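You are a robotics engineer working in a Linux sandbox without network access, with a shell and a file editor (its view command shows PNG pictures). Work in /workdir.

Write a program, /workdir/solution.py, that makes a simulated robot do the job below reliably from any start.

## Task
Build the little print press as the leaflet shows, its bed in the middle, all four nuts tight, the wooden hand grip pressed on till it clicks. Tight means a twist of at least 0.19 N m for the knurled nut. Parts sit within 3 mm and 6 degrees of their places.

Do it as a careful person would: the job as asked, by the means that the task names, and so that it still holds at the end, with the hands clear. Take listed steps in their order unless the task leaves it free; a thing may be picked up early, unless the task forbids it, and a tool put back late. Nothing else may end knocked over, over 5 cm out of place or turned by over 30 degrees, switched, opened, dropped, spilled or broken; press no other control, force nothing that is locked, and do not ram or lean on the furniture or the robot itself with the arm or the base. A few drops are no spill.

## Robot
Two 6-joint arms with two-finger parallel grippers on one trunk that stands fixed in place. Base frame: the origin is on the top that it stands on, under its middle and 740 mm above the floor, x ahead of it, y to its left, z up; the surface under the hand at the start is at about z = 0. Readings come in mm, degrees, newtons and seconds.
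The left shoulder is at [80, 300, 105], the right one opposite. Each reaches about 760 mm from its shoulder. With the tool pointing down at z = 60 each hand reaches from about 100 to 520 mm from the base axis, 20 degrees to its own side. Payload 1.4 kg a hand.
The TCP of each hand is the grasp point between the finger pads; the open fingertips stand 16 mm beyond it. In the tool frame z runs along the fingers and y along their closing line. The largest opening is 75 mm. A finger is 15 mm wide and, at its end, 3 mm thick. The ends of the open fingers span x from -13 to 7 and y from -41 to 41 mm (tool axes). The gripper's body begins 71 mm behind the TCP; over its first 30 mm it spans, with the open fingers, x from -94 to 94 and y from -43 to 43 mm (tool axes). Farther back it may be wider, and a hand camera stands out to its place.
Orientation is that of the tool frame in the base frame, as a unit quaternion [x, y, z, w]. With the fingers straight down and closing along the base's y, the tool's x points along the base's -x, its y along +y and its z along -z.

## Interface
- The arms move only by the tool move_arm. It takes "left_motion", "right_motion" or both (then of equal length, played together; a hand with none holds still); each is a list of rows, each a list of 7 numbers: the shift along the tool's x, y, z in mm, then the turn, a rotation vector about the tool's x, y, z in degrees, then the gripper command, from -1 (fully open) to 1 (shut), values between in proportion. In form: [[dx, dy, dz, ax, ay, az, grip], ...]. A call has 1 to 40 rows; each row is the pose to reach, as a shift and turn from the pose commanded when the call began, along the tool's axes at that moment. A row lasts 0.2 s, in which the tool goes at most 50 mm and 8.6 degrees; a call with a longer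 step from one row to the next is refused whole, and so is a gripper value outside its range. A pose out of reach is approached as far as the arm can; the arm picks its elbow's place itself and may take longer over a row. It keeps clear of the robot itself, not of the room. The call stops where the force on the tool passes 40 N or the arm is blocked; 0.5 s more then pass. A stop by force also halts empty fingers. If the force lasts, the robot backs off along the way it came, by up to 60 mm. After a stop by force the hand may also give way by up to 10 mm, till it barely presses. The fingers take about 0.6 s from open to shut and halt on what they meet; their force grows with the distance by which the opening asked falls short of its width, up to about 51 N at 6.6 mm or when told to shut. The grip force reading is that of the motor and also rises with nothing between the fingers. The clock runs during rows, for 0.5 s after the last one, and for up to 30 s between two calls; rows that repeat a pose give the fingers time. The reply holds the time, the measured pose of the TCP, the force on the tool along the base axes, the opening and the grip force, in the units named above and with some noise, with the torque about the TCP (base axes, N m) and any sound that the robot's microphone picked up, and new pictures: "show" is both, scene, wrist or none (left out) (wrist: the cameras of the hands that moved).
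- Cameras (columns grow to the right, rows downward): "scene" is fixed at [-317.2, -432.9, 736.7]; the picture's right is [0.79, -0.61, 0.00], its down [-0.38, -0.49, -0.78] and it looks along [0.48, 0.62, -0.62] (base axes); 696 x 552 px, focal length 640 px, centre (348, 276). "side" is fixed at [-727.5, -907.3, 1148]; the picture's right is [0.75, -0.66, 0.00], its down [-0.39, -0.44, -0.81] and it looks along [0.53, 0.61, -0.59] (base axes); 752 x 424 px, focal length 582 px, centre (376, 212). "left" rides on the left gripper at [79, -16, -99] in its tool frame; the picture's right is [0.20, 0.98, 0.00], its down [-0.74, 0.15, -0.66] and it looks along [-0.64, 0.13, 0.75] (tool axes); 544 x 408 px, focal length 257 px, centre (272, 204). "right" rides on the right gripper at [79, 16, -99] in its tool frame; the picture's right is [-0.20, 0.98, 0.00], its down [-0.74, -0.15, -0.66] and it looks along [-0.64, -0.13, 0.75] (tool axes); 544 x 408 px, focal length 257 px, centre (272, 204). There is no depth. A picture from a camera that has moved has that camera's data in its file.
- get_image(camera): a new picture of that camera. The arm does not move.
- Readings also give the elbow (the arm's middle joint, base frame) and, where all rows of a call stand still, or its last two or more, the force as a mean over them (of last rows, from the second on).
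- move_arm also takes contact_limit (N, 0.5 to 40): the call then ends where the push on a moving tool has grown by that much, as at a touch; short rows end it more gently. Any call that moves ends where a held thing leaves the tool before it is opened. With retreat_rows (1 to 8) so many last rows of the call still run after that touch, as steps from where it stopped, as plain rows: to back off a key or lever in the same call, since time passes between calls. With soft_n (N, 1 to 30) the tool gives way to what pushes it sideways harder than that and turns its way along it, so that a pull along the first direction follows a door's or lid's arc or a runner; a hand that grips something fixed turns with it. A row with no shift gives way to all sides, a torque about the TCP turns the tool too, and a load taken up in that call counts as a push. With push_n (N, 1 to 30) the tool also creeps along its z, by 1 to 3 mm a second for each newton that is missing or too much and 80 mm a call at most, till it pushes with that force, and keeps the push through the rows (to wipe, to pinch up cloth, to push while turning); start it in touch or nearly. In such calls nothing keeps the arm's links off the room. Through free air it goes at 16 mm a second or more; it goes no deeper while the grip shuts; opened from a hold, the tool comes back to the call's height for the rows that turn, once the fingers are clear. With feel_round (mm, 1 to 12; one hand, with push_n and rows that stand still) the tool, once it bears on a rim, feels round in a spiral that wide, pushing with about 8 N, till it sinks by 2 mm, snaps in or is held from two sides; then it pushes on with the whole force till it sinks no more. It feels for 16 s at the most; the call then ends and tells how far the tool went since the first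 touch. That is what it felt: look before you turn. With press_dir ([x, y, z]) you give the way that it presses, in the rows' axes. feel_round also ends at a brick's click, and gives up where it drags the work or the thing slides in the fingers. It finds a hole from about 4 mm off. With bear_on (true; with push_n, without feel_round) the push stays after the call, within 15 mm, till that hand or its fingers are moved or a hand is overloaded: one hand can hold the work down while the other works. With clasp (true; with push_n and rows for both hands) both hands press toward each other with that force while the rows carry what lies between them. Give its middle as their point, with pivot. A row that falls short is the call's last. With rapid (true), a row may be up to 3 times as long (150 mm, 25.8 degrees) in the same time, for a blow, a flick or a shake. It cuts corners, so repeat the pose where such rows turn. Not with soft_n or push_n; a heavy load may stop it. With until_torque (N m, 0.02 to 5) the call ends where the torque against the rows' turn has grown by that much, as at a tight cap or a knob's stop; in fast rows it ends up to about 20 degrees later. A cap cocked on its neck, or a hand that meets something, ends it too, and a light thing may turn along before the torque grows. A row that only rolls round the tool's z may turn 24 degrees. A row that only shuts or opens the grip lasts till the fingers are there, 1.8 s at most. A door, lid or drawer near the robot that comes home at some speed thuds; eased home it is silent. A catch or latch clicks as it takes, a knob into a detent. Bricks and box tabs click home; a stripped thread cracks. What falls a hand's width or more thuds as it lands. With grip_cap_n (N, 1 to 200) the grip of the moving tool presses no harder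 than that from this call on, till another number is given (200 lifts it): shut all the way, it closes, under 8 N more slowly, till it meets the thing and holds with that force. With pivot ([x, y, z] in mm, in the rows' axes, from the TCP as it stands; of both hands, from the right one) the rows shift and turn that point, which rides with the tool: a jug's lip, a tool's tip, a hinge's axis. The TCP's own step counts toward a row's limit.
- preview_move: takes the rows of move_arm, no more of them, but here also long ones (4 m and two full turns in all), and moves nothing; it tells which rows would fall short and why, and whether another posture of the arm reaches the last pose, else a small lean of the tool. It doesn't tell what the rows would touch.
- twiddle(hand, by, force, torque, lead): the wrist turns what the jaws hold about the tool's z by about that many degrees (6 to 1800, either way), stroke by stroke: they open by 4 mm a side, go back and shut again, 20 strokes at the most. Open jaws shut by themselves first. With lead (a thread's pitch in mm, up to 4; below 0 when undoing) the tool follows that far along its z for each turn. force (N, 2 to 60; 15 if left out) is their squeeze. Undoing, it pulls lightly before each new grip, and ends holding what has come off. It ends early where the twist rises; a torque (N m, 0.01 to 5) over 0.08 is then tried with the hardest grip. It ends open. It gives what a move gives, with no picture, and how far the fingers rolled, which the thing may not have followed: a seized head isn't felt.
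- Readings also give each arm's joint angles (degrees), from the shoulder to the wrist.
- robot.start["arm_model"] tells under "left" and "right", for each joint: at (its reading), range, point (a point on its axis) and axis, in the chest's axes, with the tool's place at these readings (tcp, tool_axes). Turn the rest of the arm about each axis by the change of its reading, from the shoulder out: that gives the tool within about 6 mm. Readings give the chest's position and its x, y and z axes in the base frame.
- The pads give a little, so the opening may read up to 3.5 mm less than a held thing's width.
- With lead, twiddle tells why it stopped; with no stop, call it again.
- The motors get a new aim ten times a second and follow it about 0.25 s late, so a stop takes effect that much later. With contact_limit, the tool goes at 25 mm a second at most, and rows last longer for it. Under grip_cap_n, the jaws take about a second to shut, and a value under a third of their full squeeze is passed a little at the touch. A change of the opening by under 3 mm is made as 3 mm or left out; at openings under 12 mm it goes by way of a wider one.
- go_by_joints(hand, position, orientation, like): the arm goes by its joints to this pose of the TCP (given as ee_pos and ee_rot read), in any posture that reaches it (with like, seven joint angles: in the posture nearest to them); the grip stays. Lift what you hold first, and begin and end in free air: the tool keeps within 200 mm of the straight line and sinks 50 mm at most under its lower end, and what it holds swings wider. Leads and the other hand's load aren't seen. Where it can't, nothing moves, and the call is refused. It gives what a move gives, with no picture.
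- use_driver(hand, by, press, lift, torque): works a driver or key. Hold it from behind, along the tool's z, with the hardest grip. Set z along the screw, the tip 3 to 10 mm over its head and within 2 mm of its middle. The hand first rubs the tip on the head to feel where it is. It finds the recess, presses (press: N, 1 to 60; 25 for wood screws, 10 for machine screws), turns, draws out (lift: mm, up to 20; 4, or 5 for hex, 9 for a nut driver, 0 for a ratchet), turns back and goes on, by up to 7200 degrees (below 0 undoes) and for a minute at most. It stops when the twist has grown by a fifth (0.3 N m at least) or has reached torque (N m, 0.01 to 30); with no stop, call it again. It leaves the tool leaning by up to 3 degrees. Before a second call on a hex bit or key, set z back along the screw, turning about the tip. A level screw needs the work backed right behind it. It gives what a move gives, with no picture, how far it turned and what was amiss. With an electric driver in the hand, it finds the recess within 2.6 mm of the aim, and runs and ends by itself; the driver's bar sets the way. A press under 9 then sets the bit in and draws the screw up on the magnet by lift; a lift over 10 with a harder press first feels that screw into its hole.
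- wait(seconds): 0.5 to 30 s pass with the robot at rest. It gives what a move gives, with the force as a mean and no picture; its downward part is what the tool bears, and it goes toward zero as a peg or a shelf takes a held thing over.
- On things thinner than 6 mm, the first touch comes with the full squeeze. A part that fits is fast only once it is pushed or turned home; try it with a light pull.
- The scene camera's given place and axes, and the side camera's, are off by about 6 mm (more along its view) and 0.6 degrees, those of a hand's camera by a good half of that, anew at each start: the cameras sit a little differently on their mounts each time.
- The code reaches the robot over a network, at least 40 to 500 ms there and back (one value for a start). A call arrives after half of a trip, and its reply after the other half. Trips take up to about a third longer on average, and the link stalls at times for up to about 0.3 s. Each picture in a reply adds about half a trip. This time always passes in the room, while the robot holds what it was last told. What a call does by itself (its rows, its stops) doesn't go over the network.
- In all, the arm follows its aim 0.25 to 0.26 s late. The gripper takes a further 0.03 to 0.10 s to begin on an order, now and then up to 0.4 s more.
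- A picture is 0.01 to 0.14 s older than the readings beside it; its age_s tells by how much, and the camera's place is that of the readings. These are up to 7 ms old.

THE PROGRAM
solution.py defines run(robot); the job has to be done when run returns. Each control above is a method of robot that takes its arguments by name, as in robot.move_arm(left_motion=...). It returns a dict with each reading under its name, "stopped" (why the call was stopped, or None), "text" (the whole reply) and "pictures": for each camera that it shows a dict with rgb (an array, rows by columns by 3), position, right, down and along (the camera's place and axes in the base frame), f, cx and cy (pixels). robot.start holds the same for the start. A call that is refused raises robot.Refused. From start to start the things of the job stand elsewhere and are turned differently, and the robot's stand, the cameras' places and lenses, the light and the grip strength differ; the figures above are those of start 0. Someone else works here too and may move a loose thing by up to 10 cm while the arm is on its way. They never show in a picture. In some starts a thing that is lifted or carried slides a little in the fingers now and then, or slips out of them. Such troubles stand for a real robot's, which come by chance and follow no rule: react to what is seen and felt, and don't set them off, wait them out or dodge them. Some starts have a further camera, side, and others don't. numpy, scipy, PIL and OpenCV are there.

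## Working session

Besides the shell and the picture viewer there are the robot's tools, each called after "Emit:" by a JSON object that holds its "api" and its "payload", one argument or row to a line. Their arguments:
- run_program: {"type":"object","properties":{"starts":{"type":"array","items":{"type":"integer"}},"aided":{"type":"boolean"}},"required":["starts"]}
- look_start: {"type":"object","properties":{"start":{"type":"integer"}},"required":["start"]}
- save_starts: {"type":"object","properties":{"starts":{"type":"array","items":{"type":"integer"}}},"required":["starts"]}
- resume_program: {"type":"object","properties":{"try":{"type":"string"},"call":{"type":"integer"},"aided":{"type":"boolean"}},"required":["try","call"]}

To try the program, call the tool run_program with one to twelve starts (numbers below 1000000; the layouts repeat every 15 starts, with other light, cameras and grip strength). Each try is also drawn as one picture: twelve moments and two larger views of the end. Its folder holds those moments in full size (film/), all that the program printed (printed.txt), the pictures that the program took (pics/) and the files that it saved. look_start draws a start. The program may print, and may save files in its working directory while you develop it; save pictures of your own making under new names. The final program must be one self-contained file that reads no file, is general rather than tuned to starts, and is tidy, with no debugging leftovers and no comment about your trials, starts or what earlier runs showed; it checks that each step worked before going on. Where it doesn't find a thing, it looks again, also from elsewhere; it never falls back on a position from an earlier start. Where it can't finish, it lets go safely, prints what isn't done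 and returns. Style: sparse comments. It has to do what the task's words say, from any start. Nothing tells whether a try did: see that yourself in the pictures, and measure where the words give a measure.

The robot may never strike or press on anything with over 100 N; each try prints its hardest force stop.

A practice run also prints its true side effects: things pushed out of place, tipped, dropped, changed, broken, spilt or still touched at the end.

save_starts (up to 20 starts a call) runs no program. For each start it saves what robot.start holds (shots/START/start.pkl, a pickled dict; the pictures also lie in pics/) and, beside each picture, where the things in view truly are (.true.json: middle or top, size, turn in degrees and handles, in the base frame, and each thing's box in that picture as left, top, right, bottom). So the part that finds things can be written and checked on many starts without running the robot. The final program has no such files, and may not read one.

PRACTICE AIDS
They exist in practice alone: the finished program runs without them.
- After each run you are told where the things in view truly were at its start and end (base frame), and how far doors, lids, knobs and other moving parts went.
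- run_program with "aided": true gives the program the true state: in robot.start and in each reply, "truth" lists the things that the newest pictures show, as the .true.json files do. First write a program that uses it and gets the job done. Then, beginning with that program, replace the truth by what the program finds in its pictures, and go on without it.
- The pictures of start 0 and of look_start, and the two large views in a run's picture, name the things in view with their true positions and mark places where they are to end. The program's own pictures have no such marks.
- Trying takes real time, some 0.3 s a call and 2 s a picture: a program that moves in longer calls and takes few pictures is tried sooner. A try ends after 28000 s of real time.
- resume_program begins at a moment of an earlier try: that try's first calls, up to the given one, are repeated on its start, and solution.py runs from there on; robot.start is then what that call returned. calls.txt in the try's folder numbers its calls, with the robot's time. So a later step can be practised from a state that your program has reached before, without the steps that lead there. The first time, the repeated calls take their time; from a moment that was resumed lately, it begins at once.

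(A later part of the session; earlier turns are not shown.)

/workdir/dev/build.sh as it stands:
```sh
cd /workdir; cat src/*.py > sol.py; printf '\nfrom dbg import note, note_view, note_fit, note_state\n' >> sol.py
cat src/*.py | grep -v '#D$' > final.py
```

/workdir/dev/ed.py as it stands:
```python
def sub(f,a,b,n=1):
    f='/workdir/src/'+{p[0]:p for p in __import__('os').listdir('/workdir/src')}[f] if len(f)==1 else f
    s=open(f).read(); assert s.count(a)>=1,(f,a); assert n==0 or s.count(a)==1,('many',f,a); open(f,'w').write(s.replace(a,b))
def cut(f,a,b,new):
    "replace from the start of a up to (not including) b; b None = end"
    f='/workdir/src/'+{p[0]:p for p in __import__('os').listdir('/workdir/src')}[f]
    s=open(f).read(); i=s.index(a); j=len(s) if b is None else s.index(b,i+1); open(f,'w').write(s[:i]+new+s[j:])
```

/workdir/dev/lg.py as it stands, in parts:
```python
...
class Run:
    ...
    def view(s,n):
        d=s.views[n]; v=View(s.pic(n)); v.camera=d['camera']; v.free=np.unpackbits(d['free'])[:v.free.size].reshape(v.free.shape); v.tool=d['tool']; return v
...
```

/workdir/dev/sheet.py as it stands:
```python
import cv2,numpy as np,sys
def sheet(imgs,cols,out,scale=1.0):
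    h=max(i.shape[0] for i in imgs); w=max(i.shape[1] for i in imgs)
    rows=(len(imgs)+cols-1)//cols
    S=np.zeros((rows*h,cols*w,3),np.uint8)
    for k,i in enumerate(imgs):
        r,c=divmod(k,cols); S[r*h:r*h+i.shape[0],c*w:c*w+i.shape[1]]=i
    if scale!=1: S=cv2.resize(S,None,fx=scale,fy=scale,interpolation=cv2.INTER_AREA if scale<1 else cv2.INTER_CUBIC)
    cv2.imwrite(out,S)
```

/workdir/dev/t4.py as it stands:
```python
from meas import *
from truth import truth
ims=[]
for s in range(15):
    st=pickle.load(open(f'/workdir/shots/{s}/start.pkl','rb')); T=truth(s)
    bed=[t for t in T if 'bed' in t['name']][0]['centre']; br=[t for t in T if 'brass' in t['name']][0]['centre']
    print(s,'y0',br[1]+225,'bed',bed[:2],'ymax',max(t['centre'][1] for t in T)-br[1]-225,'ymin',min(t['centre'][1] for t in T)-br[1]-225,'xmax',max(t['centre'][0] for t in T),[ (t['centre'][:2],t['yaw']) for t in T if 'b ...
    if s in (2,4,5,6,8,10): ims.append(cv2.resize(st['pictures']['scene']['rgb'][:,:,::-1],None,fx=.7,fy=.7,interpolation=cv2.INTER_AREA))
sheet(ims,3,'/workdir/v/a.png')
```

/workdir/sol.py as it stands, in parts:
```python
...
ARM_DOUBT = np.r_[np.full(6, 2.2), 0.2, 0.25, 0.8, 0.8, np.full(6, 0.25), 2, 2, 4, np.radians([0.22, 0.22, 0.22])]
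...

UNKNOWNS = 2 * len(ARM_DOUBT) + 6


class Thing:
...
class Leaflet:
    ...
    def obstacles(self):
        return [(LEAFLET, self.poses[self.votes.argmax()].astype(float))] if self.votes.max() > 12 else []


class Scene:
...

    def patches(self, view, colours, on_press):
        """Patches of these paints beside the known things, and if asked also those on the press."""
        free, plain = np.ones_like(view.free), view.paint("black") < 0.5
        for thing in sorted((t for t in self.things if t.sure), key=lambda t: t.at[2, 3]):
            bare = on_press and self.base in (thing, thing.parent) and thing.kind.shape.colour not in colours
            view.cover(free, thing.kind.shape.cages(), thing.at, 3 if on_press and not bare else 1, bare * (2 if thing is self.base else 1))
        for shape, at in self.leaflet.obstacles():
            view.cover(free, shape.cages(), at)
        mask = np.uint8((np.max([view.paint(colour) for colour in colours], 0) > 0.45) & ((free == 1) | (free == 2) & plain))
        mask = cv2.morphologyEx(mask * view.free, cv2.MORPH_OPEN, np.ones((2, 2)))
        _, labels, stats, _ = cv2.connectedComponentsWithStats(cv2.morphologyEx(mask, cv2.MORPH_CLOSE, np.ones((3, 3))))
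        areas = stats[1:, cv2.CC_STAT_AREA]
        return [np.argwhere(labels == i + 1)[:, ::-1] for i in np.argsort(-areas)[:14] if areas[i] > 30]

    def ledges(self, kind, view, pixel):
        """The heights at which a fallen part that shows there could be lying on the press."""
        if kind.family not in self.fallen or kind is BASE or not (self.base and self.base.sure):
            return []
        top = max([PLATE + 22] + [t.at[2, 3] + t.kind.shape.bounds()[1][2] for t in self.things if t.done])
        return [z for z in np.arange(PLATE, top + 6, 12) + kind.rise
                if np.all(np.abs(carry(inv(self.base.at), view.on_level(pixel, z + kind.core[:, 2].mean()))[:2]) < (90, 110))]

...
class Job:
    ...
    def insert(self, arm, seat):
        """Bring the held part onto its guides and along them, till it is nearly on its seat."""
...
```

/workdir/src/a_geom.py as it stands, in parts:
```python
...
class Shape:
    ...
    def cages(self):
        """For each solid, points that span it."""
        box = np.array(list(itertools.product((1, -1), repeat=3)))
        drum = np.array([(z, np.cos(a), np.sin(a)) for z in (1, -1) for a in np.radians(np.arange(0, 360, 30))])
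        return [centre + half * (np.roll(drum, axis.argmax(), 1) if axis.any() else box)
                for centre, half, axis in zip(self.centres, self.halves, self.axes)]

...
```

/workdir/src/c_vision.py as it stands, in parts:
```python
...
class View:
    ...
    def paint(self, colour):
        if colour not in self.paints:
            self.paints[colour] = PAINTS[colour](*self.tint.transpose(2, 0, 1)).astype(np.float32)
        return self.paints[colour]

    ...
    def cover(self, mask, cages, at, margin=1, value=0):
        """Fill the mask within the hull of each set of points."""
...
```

```bash
cd /workdir && awk -F'[][ ]' '$2>=1050 && $2<=1086' runs/039_start134/out.txt | cut -c1-170; cat dev/vs.py
```

```text
[1050 1983] squeeze 12 40.90
[1051 1985] SOUND ['heard: snap']
[1051 1985] squeeze 30 39.60
[1052 1986] squeeze 200 39.20
[1058 1996] view 160 right tcp [ 386.45 -265.4   112.34] gap 75.00 q [  7.  21.  -8.  79.   2. -18.]
[1058 1996]    measure press base q 0.84 c 0.94 s 0.23 [ 367.5 -204.3   -1.7] yaw 171.8 far 238
[1058 1996]    learn press base d [ 0.01  1.6  -0.18] [-0.13 -0.01  0.01] strain 1.1
[1058 1996]    measure bed q 0.81 c 0.91 s 0.66 [ 368.1 -199.8   43. ] yaw -98.1 far 201
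[1058 1996]    learn bed d [ 0.37 -0.06  0.45] [0.08 0.02 0.01] strain 0.5
[1062 2005] view 161 right tcp [ 391.07 -118.7   140.49] gap 75.00 q [ 27.  21. -15.  76.  -8.  46.]
[1062 2005]    measure press base q 0.71 c 0.93 s 0.17 [ 367.3 -201.7   -2. ] yaw 172.0 far 262
[1062 2005]    learn press base d [ 0.53 -1.26 -0.44] [-0.26 -0.11  0.16] strain 0.7
[1062 2005]    measure bed q 0.83 c 0.95 s 0.55 [ 367.9 -200.1   43. ] yaw -98.0 far 225
[1062 2005]    learn bed d [ 0.45 -0.11  0.5 ] [0.01 0.2  0.06] strain 0.8
[1062 2005] BED [-3.12 -2.58]
[1066 2015] view 162 right tcp [ 374.94 -151.89  131.03] gap 75.00 q [ 21.  11.   1.  70.  21. -54.]
[1066 2015]    measure press base q 1.00 c 0.83 s 0.05 [ 367.4 -203.2   -1.5] yaw 171.8 far 204
[1066 2015]    learn press base d [0.04 0.23 0.11] [-0.02  0.03 -0.06] strain 0.0
[1071 2025] GRIP bed gap 55.00 off [0.26 0.29 0.4 ]
[1071 2025] slide 2.85 [0.6 0.  2.7]
[1072 2026] slide 1.78 [0.6 1.7 4.2]
[1073 2028] slide 1.07 [0.8 1.1 3.9]
[1074 2029] slide -0.61 [0.7 1.7 2.9]
[1075 2030] slide -0.22 [ 0.5 -0.3  1.8]
[1081 2041] view 163 right tcp [ 385.09 -269.63  112.88] gap 75.00 q [  6.  21.  -7.  79.   3. -18.]
[1081 2041]    measure press base q 0.84 c 0.94 s 0.23 [ 367.4 -204.6   -1.6] yaw 171.8 far 240
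[1081 2041]    learn press base d [-0.18  1.68 -0.02] [ 0.17 -0.14 -0.06] strain 0.9
[1081 2041]    measure bed q 0.77 c 0.93 s 0.64 [ 367.7 -200.2   42.9] yaw -97.9 far 204
[1081 2041]    learn bed d [-3.17 -0.27  0.31] [ 0.11 -0.    0.17] strain 2.3
[1085 2050] view 164 right tcp [ 389.79 -120.55  141.14] gap 75.00 q [ 27.  21. -14.  76.  -8.  46.]
[1085 2050]    measure press base q 0.71 c 0.90 s 0.17 [ 367.3 -202.2   -2. ] yaw 171.9 far 262
[1085 2050]    learn press base d [ 0.22 -1.01 -0.4 ] [-0.09 -0.07  0.05] strain 0.3
[1085 2050]    measure bed q 0.81 c 0.95 s 0.54 [ 367.5 -200.2   43. ] yaw -97.8 far 225
[1085 2050]    learn bed d [ 0.18 -0.24  0.42] [0.09 0.08 0.1 ] strain 0.5
[1085 2050] BED [-2.91 -2.63]
import sys,cv2; sys.path.insert(0,'/workdir/dev')
from sheet import sheet
import glob
run=glob.glob(f'/workdir/runs/{sys.argv[1]}*')[0]; ns=sys.argv[2].split(','); sc=float(sys.argv[3]) if len(sys.argv)>3 else .6
ims=[]
for n in ns:
    im=cv2.imread(f'{run}/views/{int(n):03d}.jpg'); cv2.putText(im,n,(5,30),0,1,(0,255,0),2)
    if len(sys.argv)>4:
        a,b,c,d=map(int,sys.argv[4].split(',')); im=im[b:d,a:c]
    ims.append(im)
sheet(ims,min(len(ims),2 if len(ims)<5 else 3),'/workdir/v/a.png',sc)
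```

```bash
cd /workdir && python dev/vs.py 039_start134 160,161,162,163 0.8
```

```text
(no output)
```

View /workdir/v/a.png

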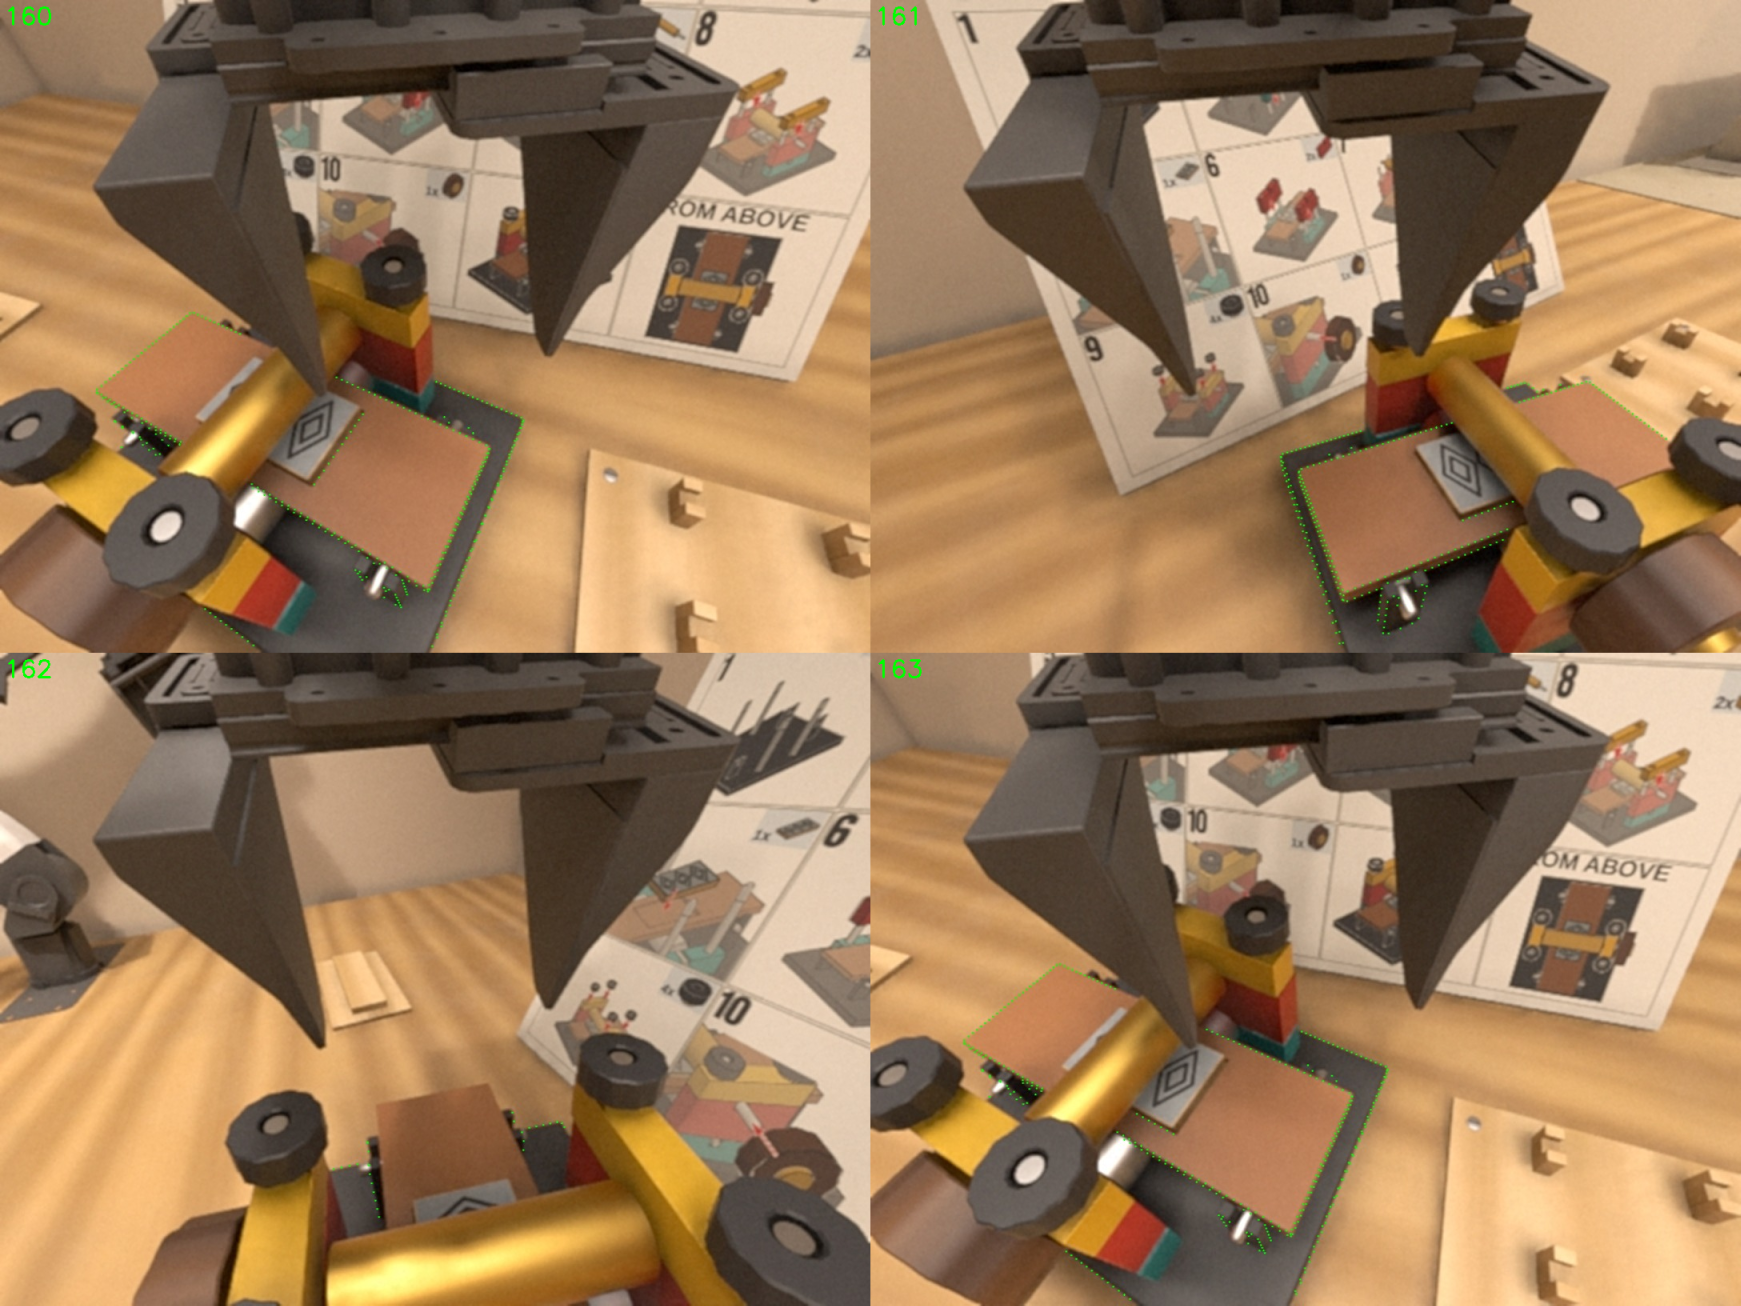

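```bash
cd /workdir && cat dev/ed.py; cat /tmp/t4.py; cat dev/frompics.py; cat dev/onpress.py; cat dev/exp.py | head -40
```

```text
def sub(f,a,b,n=1):
    f='/workdir/src/'+{p[0]:p for p in __import__('os').listdir('/workdir/src')}[f] if len(f)==1 else f
    s=open(f).read(); assert s.count(a)>=1,(f,a); assert n==0 or s.count(a)==1,('many',f,a); open(f,'w').write(s.replace(a,b))
def cut(f,a,b,new):
    "replace from the start of a up to (not including) b; b None = end"
    f='/workdir/src/'+{p[0]:p for p in __import__('os').listdir('/workdir/src')}[f]
    s=open(f).read(); i=s.index(a); j=len(s) if b is None else s.index(b,i+1); open(f,'w').write(s[:i]+new+s[j:])
import sys; sys.path.insert(0,'/workdir/dev')
from frompics import *
from sheet import sheet
ims=[]
for st,n,k in((883,948,1),(982,1048,0),(982,1052,0)):
    R,job,sc=start('039_start123',st); dbg.G.quiet=True; A=sc.arms[k]; sc.other(A).read_q=park_joints(sc.other(A))
    nut=[t for t in sc.of(NUT) if not t.done][0]
    R.set(A,n,75); v=sc.look(A); nut.sure=False
    print(sc.share(v,sc.base), sc.measure(A,v,sc.base,lying_doubt(BASE,.3,.15),least=.7))
    im=(255*(v.rgb[:,:,::-1]/255.)**.7).astype('u1')
    for p in sc.patches(v,('black',),True): im[p[:,1],p[:,0]]=(255,0,255)
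    ims.append(im[::-1,::-1].copy())
    dbg.G.quiet=False; sc.search(A,v); print([(t.kind.flips,t.at[:3,3].round(),t.sure) for t in sc.of(NUT) if not t.done])
sheet(ims,3,'/workdir/v/a.png',1.1)
# replay views from pics/ when log.pkl is missing
import sys,json,glob,os; sys.path[:0]=['/workdir','/workdir/dev']
import dbg,sol; from sol import *
class Fake:
    def __init__(s,run): s.run=run
    def set(s,arm,n,gap):
        p=f'/workdir/runs/{s.run}/pics/{n}_{arm.side}'; d=json.load(open(p+'.json')); d['rgb']=cv2.imread(p+'.png')[:,:,::-1]; s.d=d; s.side=arm.side
        t=View(d).camera@inv(arm.seat); sd=arm.side
        s.r={sd+'_ee_pos':t[:3,3],sd+'_ee_rot':Rotation.from_matrix(t[:3,:3]).as_quat(),sd+'_finger_gap':gap,sd+'_moment':[0,0,0],sd+'_force':[0,0,0],'text':''}
    def wait(s,**k): return s.r
    def get_image(s,**k): return {'pictures':{s.side:s.d}}
def start(run,st):
    R=Fake(run); R.L=[0]; os.chdir('/workdir/v'); job=dbg.load_state(f'/workdir/runs/{run}/states/{st}.pkl',R)
    dbg.G.spy=R; dbg.G.f=sys.stdout
    nf=dbg.note_fit
    def note_fit(tag,kind,fit): nf(tag,kind,fit); hasattr(fit,'body') and fit.quality>.4 and print('        flips',kind.flips,'body',np.round(fit.body,2))
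    sol.note_fit=note_fit
    return R,job,job.scene
# replay the views after a state through scan(): python dev/onpress.py RUN STATE NVIEWS [-v]
import sys; sys.path[:0]=['/workdir','/workdir/dev']
import os; os.environ['OMP_NUM_THREADS']='1'
from lg import *
import time,dbg,sol
cv2.setNumThreads(1)
class Fake:
    def __init__(s,L): s.L=L; s.start=L[0][2]; s.i=0
    def wait(s,**k): return s.L[s.i-1][2]
    def get_image(s,**k): return s.L[s.i][2]
run,st,nv=sys.argv[1],int(sys.argv[2]),int(sys.argv[3]); verbose='-v' in sys.argv
L=load(run); R=Fake(L); os.chdir('/workdir/v')
job=dbg.load_state(f'/workdir/runs/{run}/states/{st}.pkl',R); sc=job.scene
dbg.G.quiet=not verbose; dbg.G.save=verbose; dbg.G.spy=R; dbg.G.f=sys.stdout
n0=sum(1 for n,k,r in L[:st+1] if n=='get_image' and k['camera'] in('left','right')); dbg.G.n=n0
print('missing',[k.name for k in sc.missing()],'fallen',[k.name for k in sc.fallen])
n=0; old=set(sc.things)
for i in range(st+1,len(L)):
    name,k,r=L[i]
    if name!='get_image' or k['camera'] not in('left','right'): continue
    R.i=i; n+=1; arm=sc.arms[k['camera']=='right']; sc.other(arm).take(L[i-1][2])
    if n>nv: break
    t0=time.time(); v=sc.look(arm); sc.scan(arm,v,list(sc.things))
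    print('view',n0+n,'%.1fs'%(time.time()-t0),[(t.kind.name,t.kind.count,t.at[:3,3].round().tolist(),round(heading(t.at)),t.at[2,:3].round(2).tolist(),t.sure,round(t.evidence,1),bool(t.parent)) for t in sc.things if t not in old],flush=True)
dbg.flush()
import dbg,sol
from dbg import note
from sol import *
def fresh(spy): sol.run(spy)
def resumed(job):
    job.build(); note('LEFT',job.undone())
    for arm in job.scene.arms: job.park(arm)
```

```bash
cd /workdir && cat src/c_vision.py
```

```text
# ---------------------------------------------------------------- pictures

def ramp(x, low, high):
    return np.clip((x - low) / (high - low), 0, 1)


# How much a pixel looks like each paint, from log(R/G), log(B/G) and log(G) less those of the table.
PAINTS = {
    "teal": lambda a, b, g: ramp(-a, 0.4, 0.7),
    "red": lambda a, b, g: ramp(a, 0.32, 0.55),
    "yellow": lambda a, b, g: ramp(-b, 0.25, 0.55) * ramp(-a, -0.35, -0.25),
    "brass": lambda a, b, g: ramp(-b, 0.12, 0.35) * ramp(-a, -0.45, -0.3),
    "black": lambda a, b, g: ramp(b - a, 0.2, 0.45) * ramp(-g, 0.0, 0.35) * ramp(a, -0.6, -0.45),
    "grey": lambda a, b, g: ramp(b - a, 0.2, 0.45) * ramp(g, -0.85, -0.5) * ramp(a, -0.6, -0.45),
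    "white": lambda a, b, g: ramp(b - a, 0.2, 0.42) * ramp(g, -0.3, 0.1) * ramp(a, -0.6, -0.45),
    "clay": lambda a, b, g: ramp(a + 0.4 * b, 0.05, 0.12) * ramp(-a, -0.45, -0.33) * ramp(g, -1.3, -0.9),
    "walnut": lambda a, b, g: ramp(-g + 2 * (a + 0.6 * b), 0.55, 1.0) * ramp(-a, -0.5, -0.35) * ramp(a, -0.13, -0.03),
    "pale": lambda a, b, g: ramp(b, 0.03, 0.1) * ramp(-b, -0.33, -0.25) * ramp(g, -0.3, -0.05),
    "paper": lambda a, b, g: ramp(b - a, 0.3, 0.48) * ramp(g, -0.7, -0.4),
}
GAMMA = 2.2


def blur(image, sigma):
    return cv2.GaussianBlur(image, (0, 0), sigma)


def lookup(image, uv, how=cv2.INTER_LINEAR):
    return cv2.remap(image, np.asarray(uv, np.float32), None, how, borderMode=cv2.BORDER_CONSTANT)


class View:
    """One picture, with the maps that searching and fitting need."""

    def __init__(self, picture):
        self.rgb = np.asarray(picture["rgb"], np.float32)
        self.f, self.centre = picture["f"], np.array([picture["cx"], picture["cy"]]) - 0.5
        axes = np.c_[picture["right"], picture["down"], picture["along"]]
        self.camera = pose(Rotation.from_matrix(axes).as_matrix(), picture["position"])
        self.free = np.zeros(self.rgb.shape[:2], np.uint8)
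        self.free[3:-3, 3:-3] = 1
        log = np.log(blur(self.rgb, 0.7) + 6)
        tint = np.dstack([log[..., 0] - log[..., 1], log[..., 2] - log[..., 1], log[..., 1]])
        wood = tint[::4, ::4].reshape(-1, 3)
        wood = wood[(np.abs(wood - (0.3, -0.52, 4.9)) < (0.13, 0.18, 0.75)).all(1)]
        self.tint = tint - np.float32(np.median(wood, 0) if len(wood) > 150 else (0.29, -0.48, 4.85))
        self.smooth = blur(self.rgb, 0.6)
        gx, gy = (cv2.Sobel(self.smooth, -1, *order, scale=1 / 8) for order in ((1, 0), (0, 1)))
        xx, yy, xy = (gx * gx).sum(2), (gy * gy).sum(2), (gx * gy).sum(2)
        self.grain = np.dstack([xx - yy, 2 * xy]) / (xx + yy + 60)[..., None]
        self.linear = blur(255 * (self.rgb / 255) ** GAMMA, 0.5)
        self.paints, self.maps = {}, {}

    def paint(self, colour):
        if colour not in self.paints:
            self.paints[colour] = PAINTS[colour](*self.tint.transpose(2, 0, 1)).astype(np.float32)
        return self.paints[colour]

    def cues(self, colour, sigma):
        """The direction of the edges and the slope of a paint, blurred."""
        key = colour, round(3 * np.log(sigma))
        if key not in self.maps:
            paint = self.paint(colour) if colour else np.zeros_like(self.free, np.float32)
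            maps = np.dstack([self.grain] + [cv2.Sobel(paint, -1, *order, scale=0.4) for order in ((1, 0), (0, 1))])
            sigma = np.exp(key[1] / 3)
            self.maps[key] = blur(maps * self.free[..., None], sigma) * np.float32(np.hypot(1, 0.7 * sigma))
        return self.maps[key]

    def project(self, points):
        return points[..., :2] / np.maximum(points[..., 2:], 1) * self.f + self.centre

    def rays(self, uv):
        uv = np.asarray(uv, float)
        return np.concatenate([(uv - self.centre) / self.f, np.ones_like(uv[..., :1])], -1)

    def on_level(self, uv, z):
        d = self.rays(uv) @ self.camera[:3, :3].T
        return self.camera[:3, 3] + d * (z - self.camera[2, 3]) / np.minimum(d[..., 2:], -1e-3)

    def shows(self, points):
        return lookup(self.free, self.project(points)[None], cv2.INTER_NEAREST)[0] > 0

    def cover(self, mask, cages, at, margin=1, value=0):
        """Fill the mask within the hull of each set of points."""
        for points in cages:
            points = carry(inv(self.camera) @ at, points)
            points = points[points[:, 2] > 5]
            if len(points) > 2:
                hull = cv2.convexHull(np.int32(np.clip(self.project(points), -3000, 3000).round()))
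                cv2.fillConvexPoly(mask, hull, value)
                cv2.polylines(mask, [hull], True, value, 2 * margin)


def unhidden(view, seen, points, keep, others):
    """Which of the kept points show in a picture; seen is the pose of their axes in the camera's."""
    eye, keep = inv(seen)[:3, 3], keep & view.shows(carry(seen, points))
    for other, at in others:
        if keep.any():
            own = inv(at) @ seen
            hidden = other.entry(carry(own, eye), carry(own, points[keep]), 0.8).min(0) < 1
            keep[np.flatnonzero(keep)[hidden]] = False
    return keep


class Outline:
    """The edges of a shape that should show, given its pose in the camera's axes."""

    def __init__(self, view, shape, seen, others):
        eye = inv(seen)[:3, 3]
        points, tangents, outs, numbers = shape.edges(eye)
        self.whole = shape.entry(eye, points, -0.3).min(0, initial=np.inf) >= 1
        keep = unhidden(view, seen, points, self.whole, others)
        self.share = keep.sum() / max(1, self.whole.sum())
        points, tangents, outs, numbers = points[keep], tangents[keep], outs[keep], numbers[keep]
        uv = view.project(carry(seen, points))
        along = view.project(carry(seen, points + 0.1 * tangents)) - uv
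        length = np.linalg.norm(along, axis=1)
        keep = length > 0.008 * view.f / np.linalg.norm(eye)
        self.points, self.uv, self.outs = points[keep], uv[keep], outs[keep]
        self.members = numbers[keep, None] == np.unique(numbers[keep])
        self.weights = self.members @ (self.members.sum(0) + 3.0) ** -0.5
        self.normals = (along[keep] / length[keep, None])[:, ::-1] * (1, -1)
        self.inward = np.zeros(len(self.uv))
        if shape.colour and len(self.uv):
            for side in (1, -1):
                ends = carry(inv(seen), view.rays(self.uv + 1.2 * side * self.normals))
                hits = shape.entry(eye, ends)
                self.inward += side * (np.isfinite(hits.min(0)) & shape.painted[hits.argmin(0)])

    def slopes(self, view, seen):
        """How a small motion of the shape moves each edge across itself, in pixels."""
        p = carry(seen, self.points)
        push = np.c_[self.normals, -(self.normals * p[:, :2]).sum(1) / p[:, 2]] * view.f / p[:, 2:] @ seen[:3, :3]
        return np.c_[push, np.cross(self.points, push)]

    def pattern(self, count):
        """Some of the samples, and the weights with which the picture's cues there count for a match."""
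        pick = RNG.permutation(len(self.uv))[:count]
        (nx, ny), inward, weights = self.normals[pick].T, self.inward[pick], self.weights[pick, None]
        return pick, np.float32(np.c_[nx * nx - ny * ny, 2 * nx * ny, inward * nx, inward * ny] * weights / weights.sum()).ravel()

    def match(self, view, reach):
        """Offset and strength of the nearest clear edge across each sample."""
        t = np.arange(-reach - 1.5, reach + 1.51, 0.5)
        across = self.uv[:, None] + t[:, None] * self.normals[:, None]
        along = self.normals[:, None, ::-1] * (1, -1)
        slope = []
        for image in (view.smooth, view.linear):
            profile = sum(lookup(image, across + k * along, cv2.INTER_CUBIC) for k in (-1, 0, 1)) / 3
            slope.append(np.linalg.norm(profile[:, 2:] - profile[:, :-2], axis=2))
        t, rows = t[2:-2], np.arange(len(self.uv))
        before, here, after = slope[1][:, :-2], slope[1][:, 1:-1], slope[1][:, 2:]
        strength = slope[0][:, 1:-1] * ((here >= before) & (here > after))
        best = (np.sqrt(strength) * np.exp(-(t / reach) ** 2)).argmax(1)
        a, b, c = before[rows, best], here[rows, best], after[rows, best]
        offset = t[best] + 0.25 * (a - c) / np.minimum(a - 2 * b + c, -1e-6)
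        return offset, np.sqrt(ramp(strength[rows, best], 3.5, 24))


def search_pose(view, colour, line, guess, doubt, tried):
    """The pose within the doubt at which an outline matches best, away from those tried before."""
    slopes, prior = line.slopes(view, guess), np.linalg.inv(doubt)
    gain = slopes.T @ slopes / len(slopes)
    pick, weights = line.pattern(170)
    points = line.points[pick]
    tries = RNG.multivariate_normal(np.zeros(6), doubt * 1.5, 1600)
    tries[0] = 0
    sigma = np.clip(np.sqrt(np.trace(gain @ doubt)) / 3, 1.2, 6)
    while True:
        rot = guess[:3, :3] @ Rotation.from_rotvec(tries[:, 3:]).as_matrix()
        uv = view.project(points @ rot.transpose(0, 2, 1) + carry(guess, tries[:, :3])[:, None])
        score = lookup(view.cues(colour, sigma), uv).reshape(len(tries), -1) @ weights
        score -= 0.005 * ((tries @ prior) * tries).sum(1)
        for other in tried:
            score -= np.abs((tries - log6(inv(guess) @ other)) @ slopes[pick].T).max(1) < 3 + sigma
        best = tries[np.argsort(-score)[:24]]
        if sigma < 0.9:
            return guess @ exp6(best[0])
        near = np.linalg.inv(prior * 2 + gain * 3 / sigma ** 2)
        tries = np.vstack([best, np.repeat(best, 28, 0) + RNG.multivariate_normal(np.zeros(6), near, 24 * 28)])
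        sigma *= 0.7


def locate(view, shape, guess, doubt, others, odds=0.0, rounds=3):
    """Fits from the guess and from searches round it, first with the paint's help and then by the edges alone."""
    line, fits = Outline(view, shape, guess, others), [Fit(view, shape, guess, doubt, others, odds, guess)]
    for i in range(rounds if len(line.uv) >= 12 else 0):
        if i == 0 or max(fit.quality for fit in fits) < 0.9:
            start = search_pose(view, None if i else shape.colour, line, guess, doubt, [fit.seen for fit in fits[2:]])
            fits.append(Fit(view, shape, guess, doubt, others, odds, start))
    for fit in fits:
        # One that has strayed onto a neighbour is mostly hidden by it.
        fit.odds += max(0, line.share - fit.share - 0.3)
    return fits


class Fit:
    """A shape's pose in the camera's axes, drawn from a start to the nearest edges of a picture."""

    def __init__(self, view, shape, guess, doubt, others, odds, start):
        self.view, self.shape, self.others, self.odds = view, shape, others, odds
        self.guess, self.seen, self.prior = guess, start, np.linalg.inv(doubt)
        self.info, self.quality, self.colour, self.share = np.zeros((6, 6)), 0.0, 0.0, 0.0
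        self.refine()

    def refine(self):
        view = self.view
        rough = self.shape.rough * view.f / np.linalg.norm(self.seen[:3, 3])
        for reach in np.add((2.5, 2.0, 1.5, 1.5), rough):
            line = self.outline = Outline(view, self.shape, self.seen, self.others)
            if len(line.uv) < 12:
                self.info, self.quality = np.zeros((6, 6)), 0.0
                return
            offset, strength = line.match(view, reach)
            slopes, x = line.slopes(view, self.seen), np.zeros(7)
            # Shading makes rods look thinner or thicker: that is the seventh unknown.
            slopes = np.c_[slopes, (slopes[:, :3] * line.outs).sum(1)]
            pull = np.r_[self.prior @ log6(inv(self.guess) @ self.seen), 0]
            for _ in range(4):
                weight = strength ** 2 / (1 + ((offset - slopes @ x) / (0.4 * reach)) ** 2) ** 2 / 0.3 ** 2
                # The samples of one edge share part of their error.
                shared = weight[:, None] * line.members
                weighted = weight[:, None] * slopes - shared @ (shared.T @ slopes / (shared.sum(0)[:, None] + 0.25 ** -2))
                info = weighted.T @ slopes + np.diag([0] * 6 + [3.0])
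                x = np.linalg.solve(info + np.pad(self.prior, (0, 1)), weighted.T @ offset - pull)
            self.info = info[:6, :6] - np.outer(info[:6, 6], info[:6, 6]) / info[6, 6]
            self.seen = self.seen @ exp6(x[:6])
            self.quality = np.average(np.minimum(1, 2 * strength) * (np.abs(offset - slopes @ x) < 0.8 + rough / 2), weights=line.weights)
        self.share = line.share
        if self.shape.colour:
            self.weigh_colour()
        if len(self.shape.twins):
            self.weigh_twins()

    def strain(self):
        away = log6(inv(self.guess) @ self.seen)
        return away @ self.prior @ away

    def merit(self, paint=0.3):
        return self.quality + paint * self.colour - 0.006 * self.strain() - self.odds

    def covers(self, pixels):
        """The share of these pixels that the shape accounts for."""
        back = inv(self.seen)
        return np.isfinite(self.shape.entry(back[:3, 3], carry(back, self.view.rays(pixels[::5])), 1).min(0)).mean()

    def weigh_colour(self):
        """How much more of the paint lies inside the outline than just outside it."""
        view, line = self.view, self.outline
        rim = line.inward != 0
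        if rim.any():
            inward = (line.inward[:, None] * line.normals)[rim]
            inside, deeper, outside = lookup(view.paint(self.shape.colour), [line.uv[rim] + k * inward for k in (2, 5, -2.5)])
            self.colour = np.mean(np.maximum(inside, deeper) - outside)

    def weigh_twins(self):
        """A match counts for less where a plain face looks patterned, as that of a nut does whose collar is up."""
        view, points = self.view, self.shape.twins
        facing = self.shape.entry(inv(self.seen)[:3, 3], points, -0.3).min(0) >= 1
        both = unhidden(view, self.seen, points, facing, self.others).reshape(-1, 2).all(1)
        if both.sum() > 6:
            tints = lookup(view.tint, view.project(carry(self.seen, points)).reshape(-1, 2, 2)[both])
            self.quality -= 0.35 * ramp(np.percentile(np.linalg.norm(tints[:, 0] - tints[:, 1], axis=1), 30), 0.22, 0.4)


def proposals(view, kind, pixels, level):
    """Poses at which a thing of this kind matches the picture best, on this patch of paint."""
    centre = kind.core.mean(0)
    middle = view.on_level(pixels.mean(0), level + centre[2])
    size = kind.size * view.f / np.linalg.norm(middle - view.camera[:3, 3])
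    spots = pixels[RNG.integers(len(pixels), size=260)] + RNG.normal(0, size / 30, (260, 2))
    spots[:100] = pixels.mean(0) + RNG.normal(0, size / 16, (100, 2))
    cues, found = view.cues(kind.shape.colour, np.clip(size / 32, 1.2, 6)), []
    for yaw in range(0, kind.period, 10) if kind.period > 20 else (0,):
        seen = inv(view.camera) @ flat(*middle, yaw) @ shift(*-centre)
        line = Outline(view, kind.shape, seen, ())
        if line.share > 0.45 and len(line.uv) >= 12:
            pick, weights = line.pattern(130)
            scores = lookup(cues, line.uv[pick] - pixels.mean(0) + spots[:, None]).reshape(len(spots), -1) @ weights
            found.append((scores.max(), yaw, flat(*view.on_level(spots[scores.argmax()], level + centre[2]), yaw) @ shift(*-centre)))
    best = []
    for score, yaw, at in sorted(found, key=lambda option: -option[0]):
        if all(abs(wrap(yaw - other[1], kind.period)) > 25 and score > 0.7 * other[0] for other in best):
            best.append((score, yaw, at))
    return [(score, at) for score, _, at in best[:3]]
```

```bash
cd /workdir && sh dev/build.sh && time python /tmp/t4.py 2>&1 | grep -v "q 0\.[0-5]" | cut -c1-150 | head -70
```

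```text
0.2791461412151067 True
[883 0]    measure press base q 0.87 c 0.98 s 0.28 [328.6  32.6  -0.2] yaw -3.9 far 237
[883 0]    learn press base d [ 0.05  0.13 -0.19] [-0.22  0.15 -0.05] strain 0.5
[883 0]    anew nut q 0.61 c 0.89 s 1.00 [245.3  83.1   2.4] yaw -0.0 far 210
[883 0]    anew nut q 0.92 c 0.82 s 1.00 [245.2  83.4  -0.6] yaw 0.0 far 213
[883 0]    anew* nut q 0.93 c 0.81 s 1.00 [244.9  83.   -0.8] yaw -0.1 far 213
[883 0]    anew* nut q 0.94 c 0.82 s 1.00 [244.8  83.2   0.8] yaw -0.0 far 212
[883 0]    anew* nut q 0.82 c 0.89 s 1.00 [245.1  83.    9.1] yaw -0.0 far 204
[883 0]    learn nut d [ 0.05  0.04 -0.56] [-0.99  1.22  0.01] strain 1.3
[883 0] found nut [245.3   83.51  -0.  ] 0.01 tumbled 
[883 0]    anew* nut q 0.65 c 0.80 s 0.94 [263.8  48.3  29.2] yaw 176.0 far 187
[883 0]    anew* nut q 0.66 c 0.67 s 1.00 [263.2  51.2  49.4] yaw 175.9 far 167
[883 0]    anew* nut q 0.68 c 0.80 s 0.87 [263.2  47.4  33.2] yaw 176.1 far 183
[883 0]    anew* nut q 0.62 c 0.75 s 0.16 [310.9 106.9  11.5] yaw -178.3 far 220
[883 0]    anew* nut q 0.79 c 0.74 s 0.78 [262.4  13.6  23.7] yaw 175.9 far 198
[883 0]    anew* nut q 0.73 c 0.78 s 0.76 [261.6  18.1  45.9] yaw 176.0 far 176
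[883 0]    anew* nut q 0.72 c 0.76 s 0.76 [261.3  18.8  48. ] yaw 176.0 far 174
[883 0]    anew* nut q 0.60 c 0.47 s 0.72 [262.5  11.8  22.1] yaw -4.0 far 200
[(2, array([245.,  84.,  -0.]), True)]
0.2956989247311828 True
[982 0]    measure press base q 0.91 c 0.52 s 0.32 [328.3  31.7   0.8] yaw -4.0 far 292
[982 0]    learn press base d [-0.02 -0.37  1.92] [-0.6   0.09 -0.06] strain 15.2
[982 0]    anew* nut q 0.87 c 0.55 s 0.49 [333.7  51.6  42.9] yaw 0.4 far 247
[982 0]    anew* nut q 0.73 c 0.36 s 0.78 [334.8  50.   48.5] yaw 86.4 far 245
[982 0]    anew* nut q 0.63 c 0.40 s 1.00 [334.8  99.3 102.2] yaw 84.7 far 172
[982 0]    learn nut d [-5.94 -0.04 -4.3 ] [-0.  0.  0.] strain 1.6
[982 0] found nut [335.1   55.02  53.17] 86.34 tumbled [0.15 0.01 0.99]
[982 0]    anew* nut q 0.82 c 0.68 s 0.75 [298.1  80.9  41.4] yaw 175.5 far 234
[982 0]    anew* nut q 0.72 c 0.59 s 0.70 [294.4  86.3  44.2] yaw -3.9 far 229
[982 0]    anew* nut q 0.70 c 0.40 s 0.82 [299.4  76.2  41.9] yaw 176.7 far 236
[982 0]    anew* nut q 0.77 c 0.59 s 0.76 [294.9  88.   45.9] yaw -4.0 far 226
[982 0]    anew* nut q 0.74 c 0.38 s 0.83 [300.   79.7  44.2] yaw 176.3 far 232
[982 0]    anew* nut q 0.75 c 0.65 s 0.85 [295.5  91.6  47.8] yaw -4.2 far 223
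[982 0]    learn nut d [-0. -0. -0.] [-0.  0.  0.] strain 0.0
[982 0] found nut [294.88  88.01  45.87] -3.95 tumbled [-0.18  0.08  0.98]
[982 0]    anew nut q 0.62 c 0.53 s 0.29 [368.5  52.7  14.6] yaw 178.9 far 268
[982 0]    anew* nut q 0.72 c 0.58 s 0.57 [370.2  65.   26.8] yaw 176.7 far 251
[982 0]    anew* nut q 0.77 c 0.68 s 0.86 [368.1  87.7  51.7] yaw 175.5 far 218
[982 0]    anew* nut q 0.76 c 0.74 s 1.00 [367.8 100.6  62.3] yaw 176.3 far 201
[982 0]    learn nut d [ 0.41 -7.46  9.49] [-0.  0.  0.] strain 8.1
[982 0] found nut [368.67  93.88  54.27] 176.11 tumbled [-0.14  0.    0.99]
[982 0]    anew* nut q 0.62 c 0.37 s 0.86 [366.7  50.5  62.5] yaw -166.3 far 235
[(1, array([369.,  94.,  54.]), True)]
0.1664050235478807 True
[982 0]    measure press base q 0.96 c 0.92 s 0.17 [327.8  32.6  -1.4] yaw -3.9 far 287
[982 0]    learn press base d [-0.08 -0.08  0.08] [0.04 0.03 0.08] strain 0.2
[982 0]    anew* nut q 0.60 c 0.62 s 1.00 [310.4  75.9  83.3] yaw -94.2 far 192
[982 0]    anew* nut q 0.60 c 0.67 s 1.00 [312.1  64.2  79.5] yaw 84.8 far 201
[982 0]    anew* nut q 0.74 c 0.75 s 0.59 [328.4  54.5  44. ] yaw -99.6 far 240
[982 0]    anew* nut q 0.60 c 0.67 s 1.00 [312.2  64.6  79.9] yaw 85.2 far 200
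[982 0]    anew* nut q 0.88 c 0.76 s 0.78 [263.2  57.   59.6] yaw 175.7 far 210
[982 0]    anew* nut q 0.84 c 0.90 s 0.75 [265.5  45.   35.4] yaw 175.9 far 237
[982 0]    anew* nut q 0.66 c 0.54 s 0.62 [262.9  48.1  44.1] yaw -3.9 far 228
[982 0]    anew* nut q 0.66 c 0.50 s 0.65 [266.1  35.3  22.2] yaw -3.8 far 253
[982 0]    anew nut q 0.67 c 0.80 s 0.76 [263.9  32.4  20. ] yaw 174.9 far 256
[982 0]    learn nut d [-0.24  3.68 -8.73] [-0.  0. -0.] strain 3.5
[982 0] found nut [264.71  49.    42.98] 175.92 tumbled [-0.12  0.07  0.99]
[982 0]    anew* nut q 0.86 c 0.48 s 0.72 [394.   15.2  85.7] yaw 0.0 far 260
[982 0]    anew* nut q 0.78 c 0.46 s 0.86 [383.8  23.5  87.9] yaw 0.0 far 248
[982 0]    anew* nut q 0.82 c 0.38 s 0.85 [382.3  26.   87. ] yaw 135.0 far 247
[982 0]    anew* nut q 0.78 c 0.32 s 0.90 [376.8  30.1  91.6] yaw -38.7 far 239
[982 0]    anew* nut q 0.79 c 0.37 s 0.76 [384.5  22.4  86.7] yaw 103.1 far 250
[982 0]    anew* nut q 0.83 c 0.37 s 0.88 [379.4  28.1  89.2] yaw 132.8 far 243
[982 0]    anew* nut q 0.77 c 0.34 s 0.94 [370.9  37.2  96.9] yaw -50.7 far 228
[982 0]    learn nut d [-2.84  2.72  3.4 ] [-0. -0. -0.] strain 0.7
[982 0] found nut [396.83  12.65  82.78] 0.04 tumbled [ 0.06 -0.02  1.  ]
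[(2, array([397.,  13.,  83.]), True)]
real	0m18.195s
user	0m23.812s
sys	0m0.351s
```

View /workdir/v/a.png

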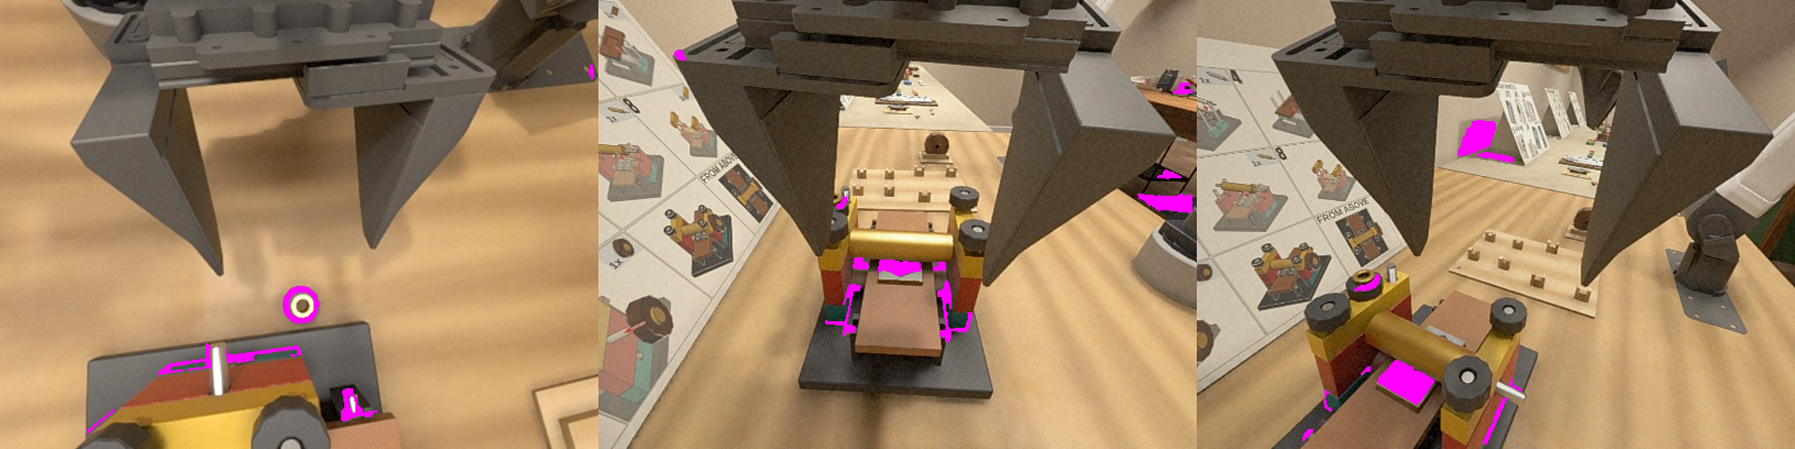

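```bash
cd /workdir && cat > /tmp/e1.py <<'EOF'
import sys; sys.path.insert(0,'/workdir/dev')
from ed import *
cut('f','    def patches(self','    def ledges(','''    def patches(self, view, colours, on_press):
        """Patches of these paints beside the known things, and if asked also broad ones on the press."""
        ground, dark = np.full_like(view.free, TABLE), view.paint("black") > 0.5
        alike = colours + ("grey", "white", "teal") * ("black" in colours)
        for thing in sorted((t for t in self.things if t.sure), key=lambda t: t.at[2, 3]):
            bare = on_press and self.base in (thing, thing.parent) and thing.kind.shape.colour not in alike
            view.cover(ground, thing.kind.shape.cages(), thing.at, 3 if on_press and not bare else 1,
                       bare * (PLATE_TOP if thing is self.base else PART))
        for shape, at in self.leaflet.obstacles():
            view.cover(ground, shape.cages(), at)
        painted = np.uint8(np.max([view.paint(colour) for colour in colours], 0) > 0.45) * view.free
        broad = cv2.morphologyEx(painted * ((ground > 0) & ~(dark & (ground == PLATE_TOP))), cv2.MORPH_OPEN, np.ones((5, 5)))
        mask = broad | cv2.morphologyEx(painted * (ground == TABLE), cv2.MORPH_OPEN, np.ones((2, 2)))
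        _, labels, stats, _ = cv2.connectedComponentsWithStats(cv2.morphologyEx(mask, cv2.MORPH_CLOSE, np.ones((3, 3))))
        areas = stats[1:, cv2.CC_STAT_AREA]
        return [np.argwhere(labels == i + 1)[:, ::-1] for i in np.argsort(-areas)[:14] if areas[i] > 30]

''')
sub('f','UNKNOWNS = 2 * len(ARM_DOUBT) + 6\n','UNKNOWNS = 2 * len(ARM_DOUBT) + 6\nTABLE, PLATE_TOP, PART = 1, 2, 3\n')
EOF
python /tmp/e1.py; sh dev/build.sh && time python /tmp/t4.py 2>&1 | grep -v "q 0\.[0-5]" | cut -c1-150 | head -70
```

```text
0.2791461412151067 True
[883 0]    measure press base q 0.87 c 0.98 s 0.28 [328.6  32.6  -0.2] yaw -3.9 far 237
[883 0]    learn press base d [ 0.05  0.13 -0.19] [-0.22  0.15 -0.05] strain 0.5
[883 0]    anew nut q 0.62 c 0.89 s 1.00 [245.3  83.1   2.4] yaw -0.0 far 210
[883 0]    anew nut q 0.91 c 0.82 s 1.00 [245.3  83.5  -0.6] yaw 0.0 far 213
[883 0]    anew* nut q 0.88 c 0.86 s 1.00 [245.2  83.2   4.4] yaw -0.0 far 208
[883 0]    anew* nut q 0.93 c 0.83 s 1.00 [244.8  83.    0.4] yaw -0.1 far 212
[883 0]    learn nut d [ 0.05  0.05 -0.64] [-0.95  1.16  0.01] strain 1.2
[883 0] found nut [245.3   83.55  -0.  ] 0.01 tumbled 
[(2, array([245.,  84.,  -0.]), True)]
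0.2956989247311828 True
[982 0]    measure press base q 0.93 c 0.52 s 0.34 [328.3  31.8   1. ] yaw -4.0 far 292
[982 0]    learn press base d [-0.12 -0.34  2.12] [-0.74  0.12 -0.11] strain 19.9
[(0, array([382.,   5., 103.]), False)]
0.1664050235478807 True
[982 0]    measure press base q 0.95 c 0.92 s 0.17 [327.8  32.7  -1.2] yaw -3.9 far 288
[982 0]    learn press base d [-0.16  0.07  0.26] [0.   0.06 0.07] strain 0.2
[982 0]    anew* nut q 0.85 c 0.51 s 0.71 [394.5  15.1  85.3] yaw 0.0 far 261
[982 0]    anew* nut q 0.78 c 0.47 s 0.85 [383.6  24.   88.3] yaw 0.0 far 248
[982 0]    anew* nut q 0.82 c 0.37 s 0.86 [381.9  26.3  87.3] yaw 134.7 far 246
[982 0]    anew* nut q 0.76 c 0.38 s 0.89 [378.5  30.4  90.9] yaw -47.9 far 240
[982 0]    anew* nut q 0.79 c 0.37 s 0.75 [384.5  22.1  86.7] yaw 103.2 far 251
[982 0]    anew* nut q 0.73 c 0.33 s 0.96 [379.7  28.3  89.5] yaw 134.6 far 243
[982 0]    anew* nut q 0.78 c 0.33 s 0.97 [375.6  32.8  93.7] yaw -47.4 far 235
[982 0]    learn nut d [-1.43  1.38  1.7 ] [ 0.  0. -0.] strain 0.2
[982 0] found nut [395.93  13.82  83.84] 0.02 tumbled [ 0.06 -0.01  1.  ]
[(2, array([396.,  14.,  84.]), True)]
real	0m6.087s
user	0m8.263s
sys	0m0.247s
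```

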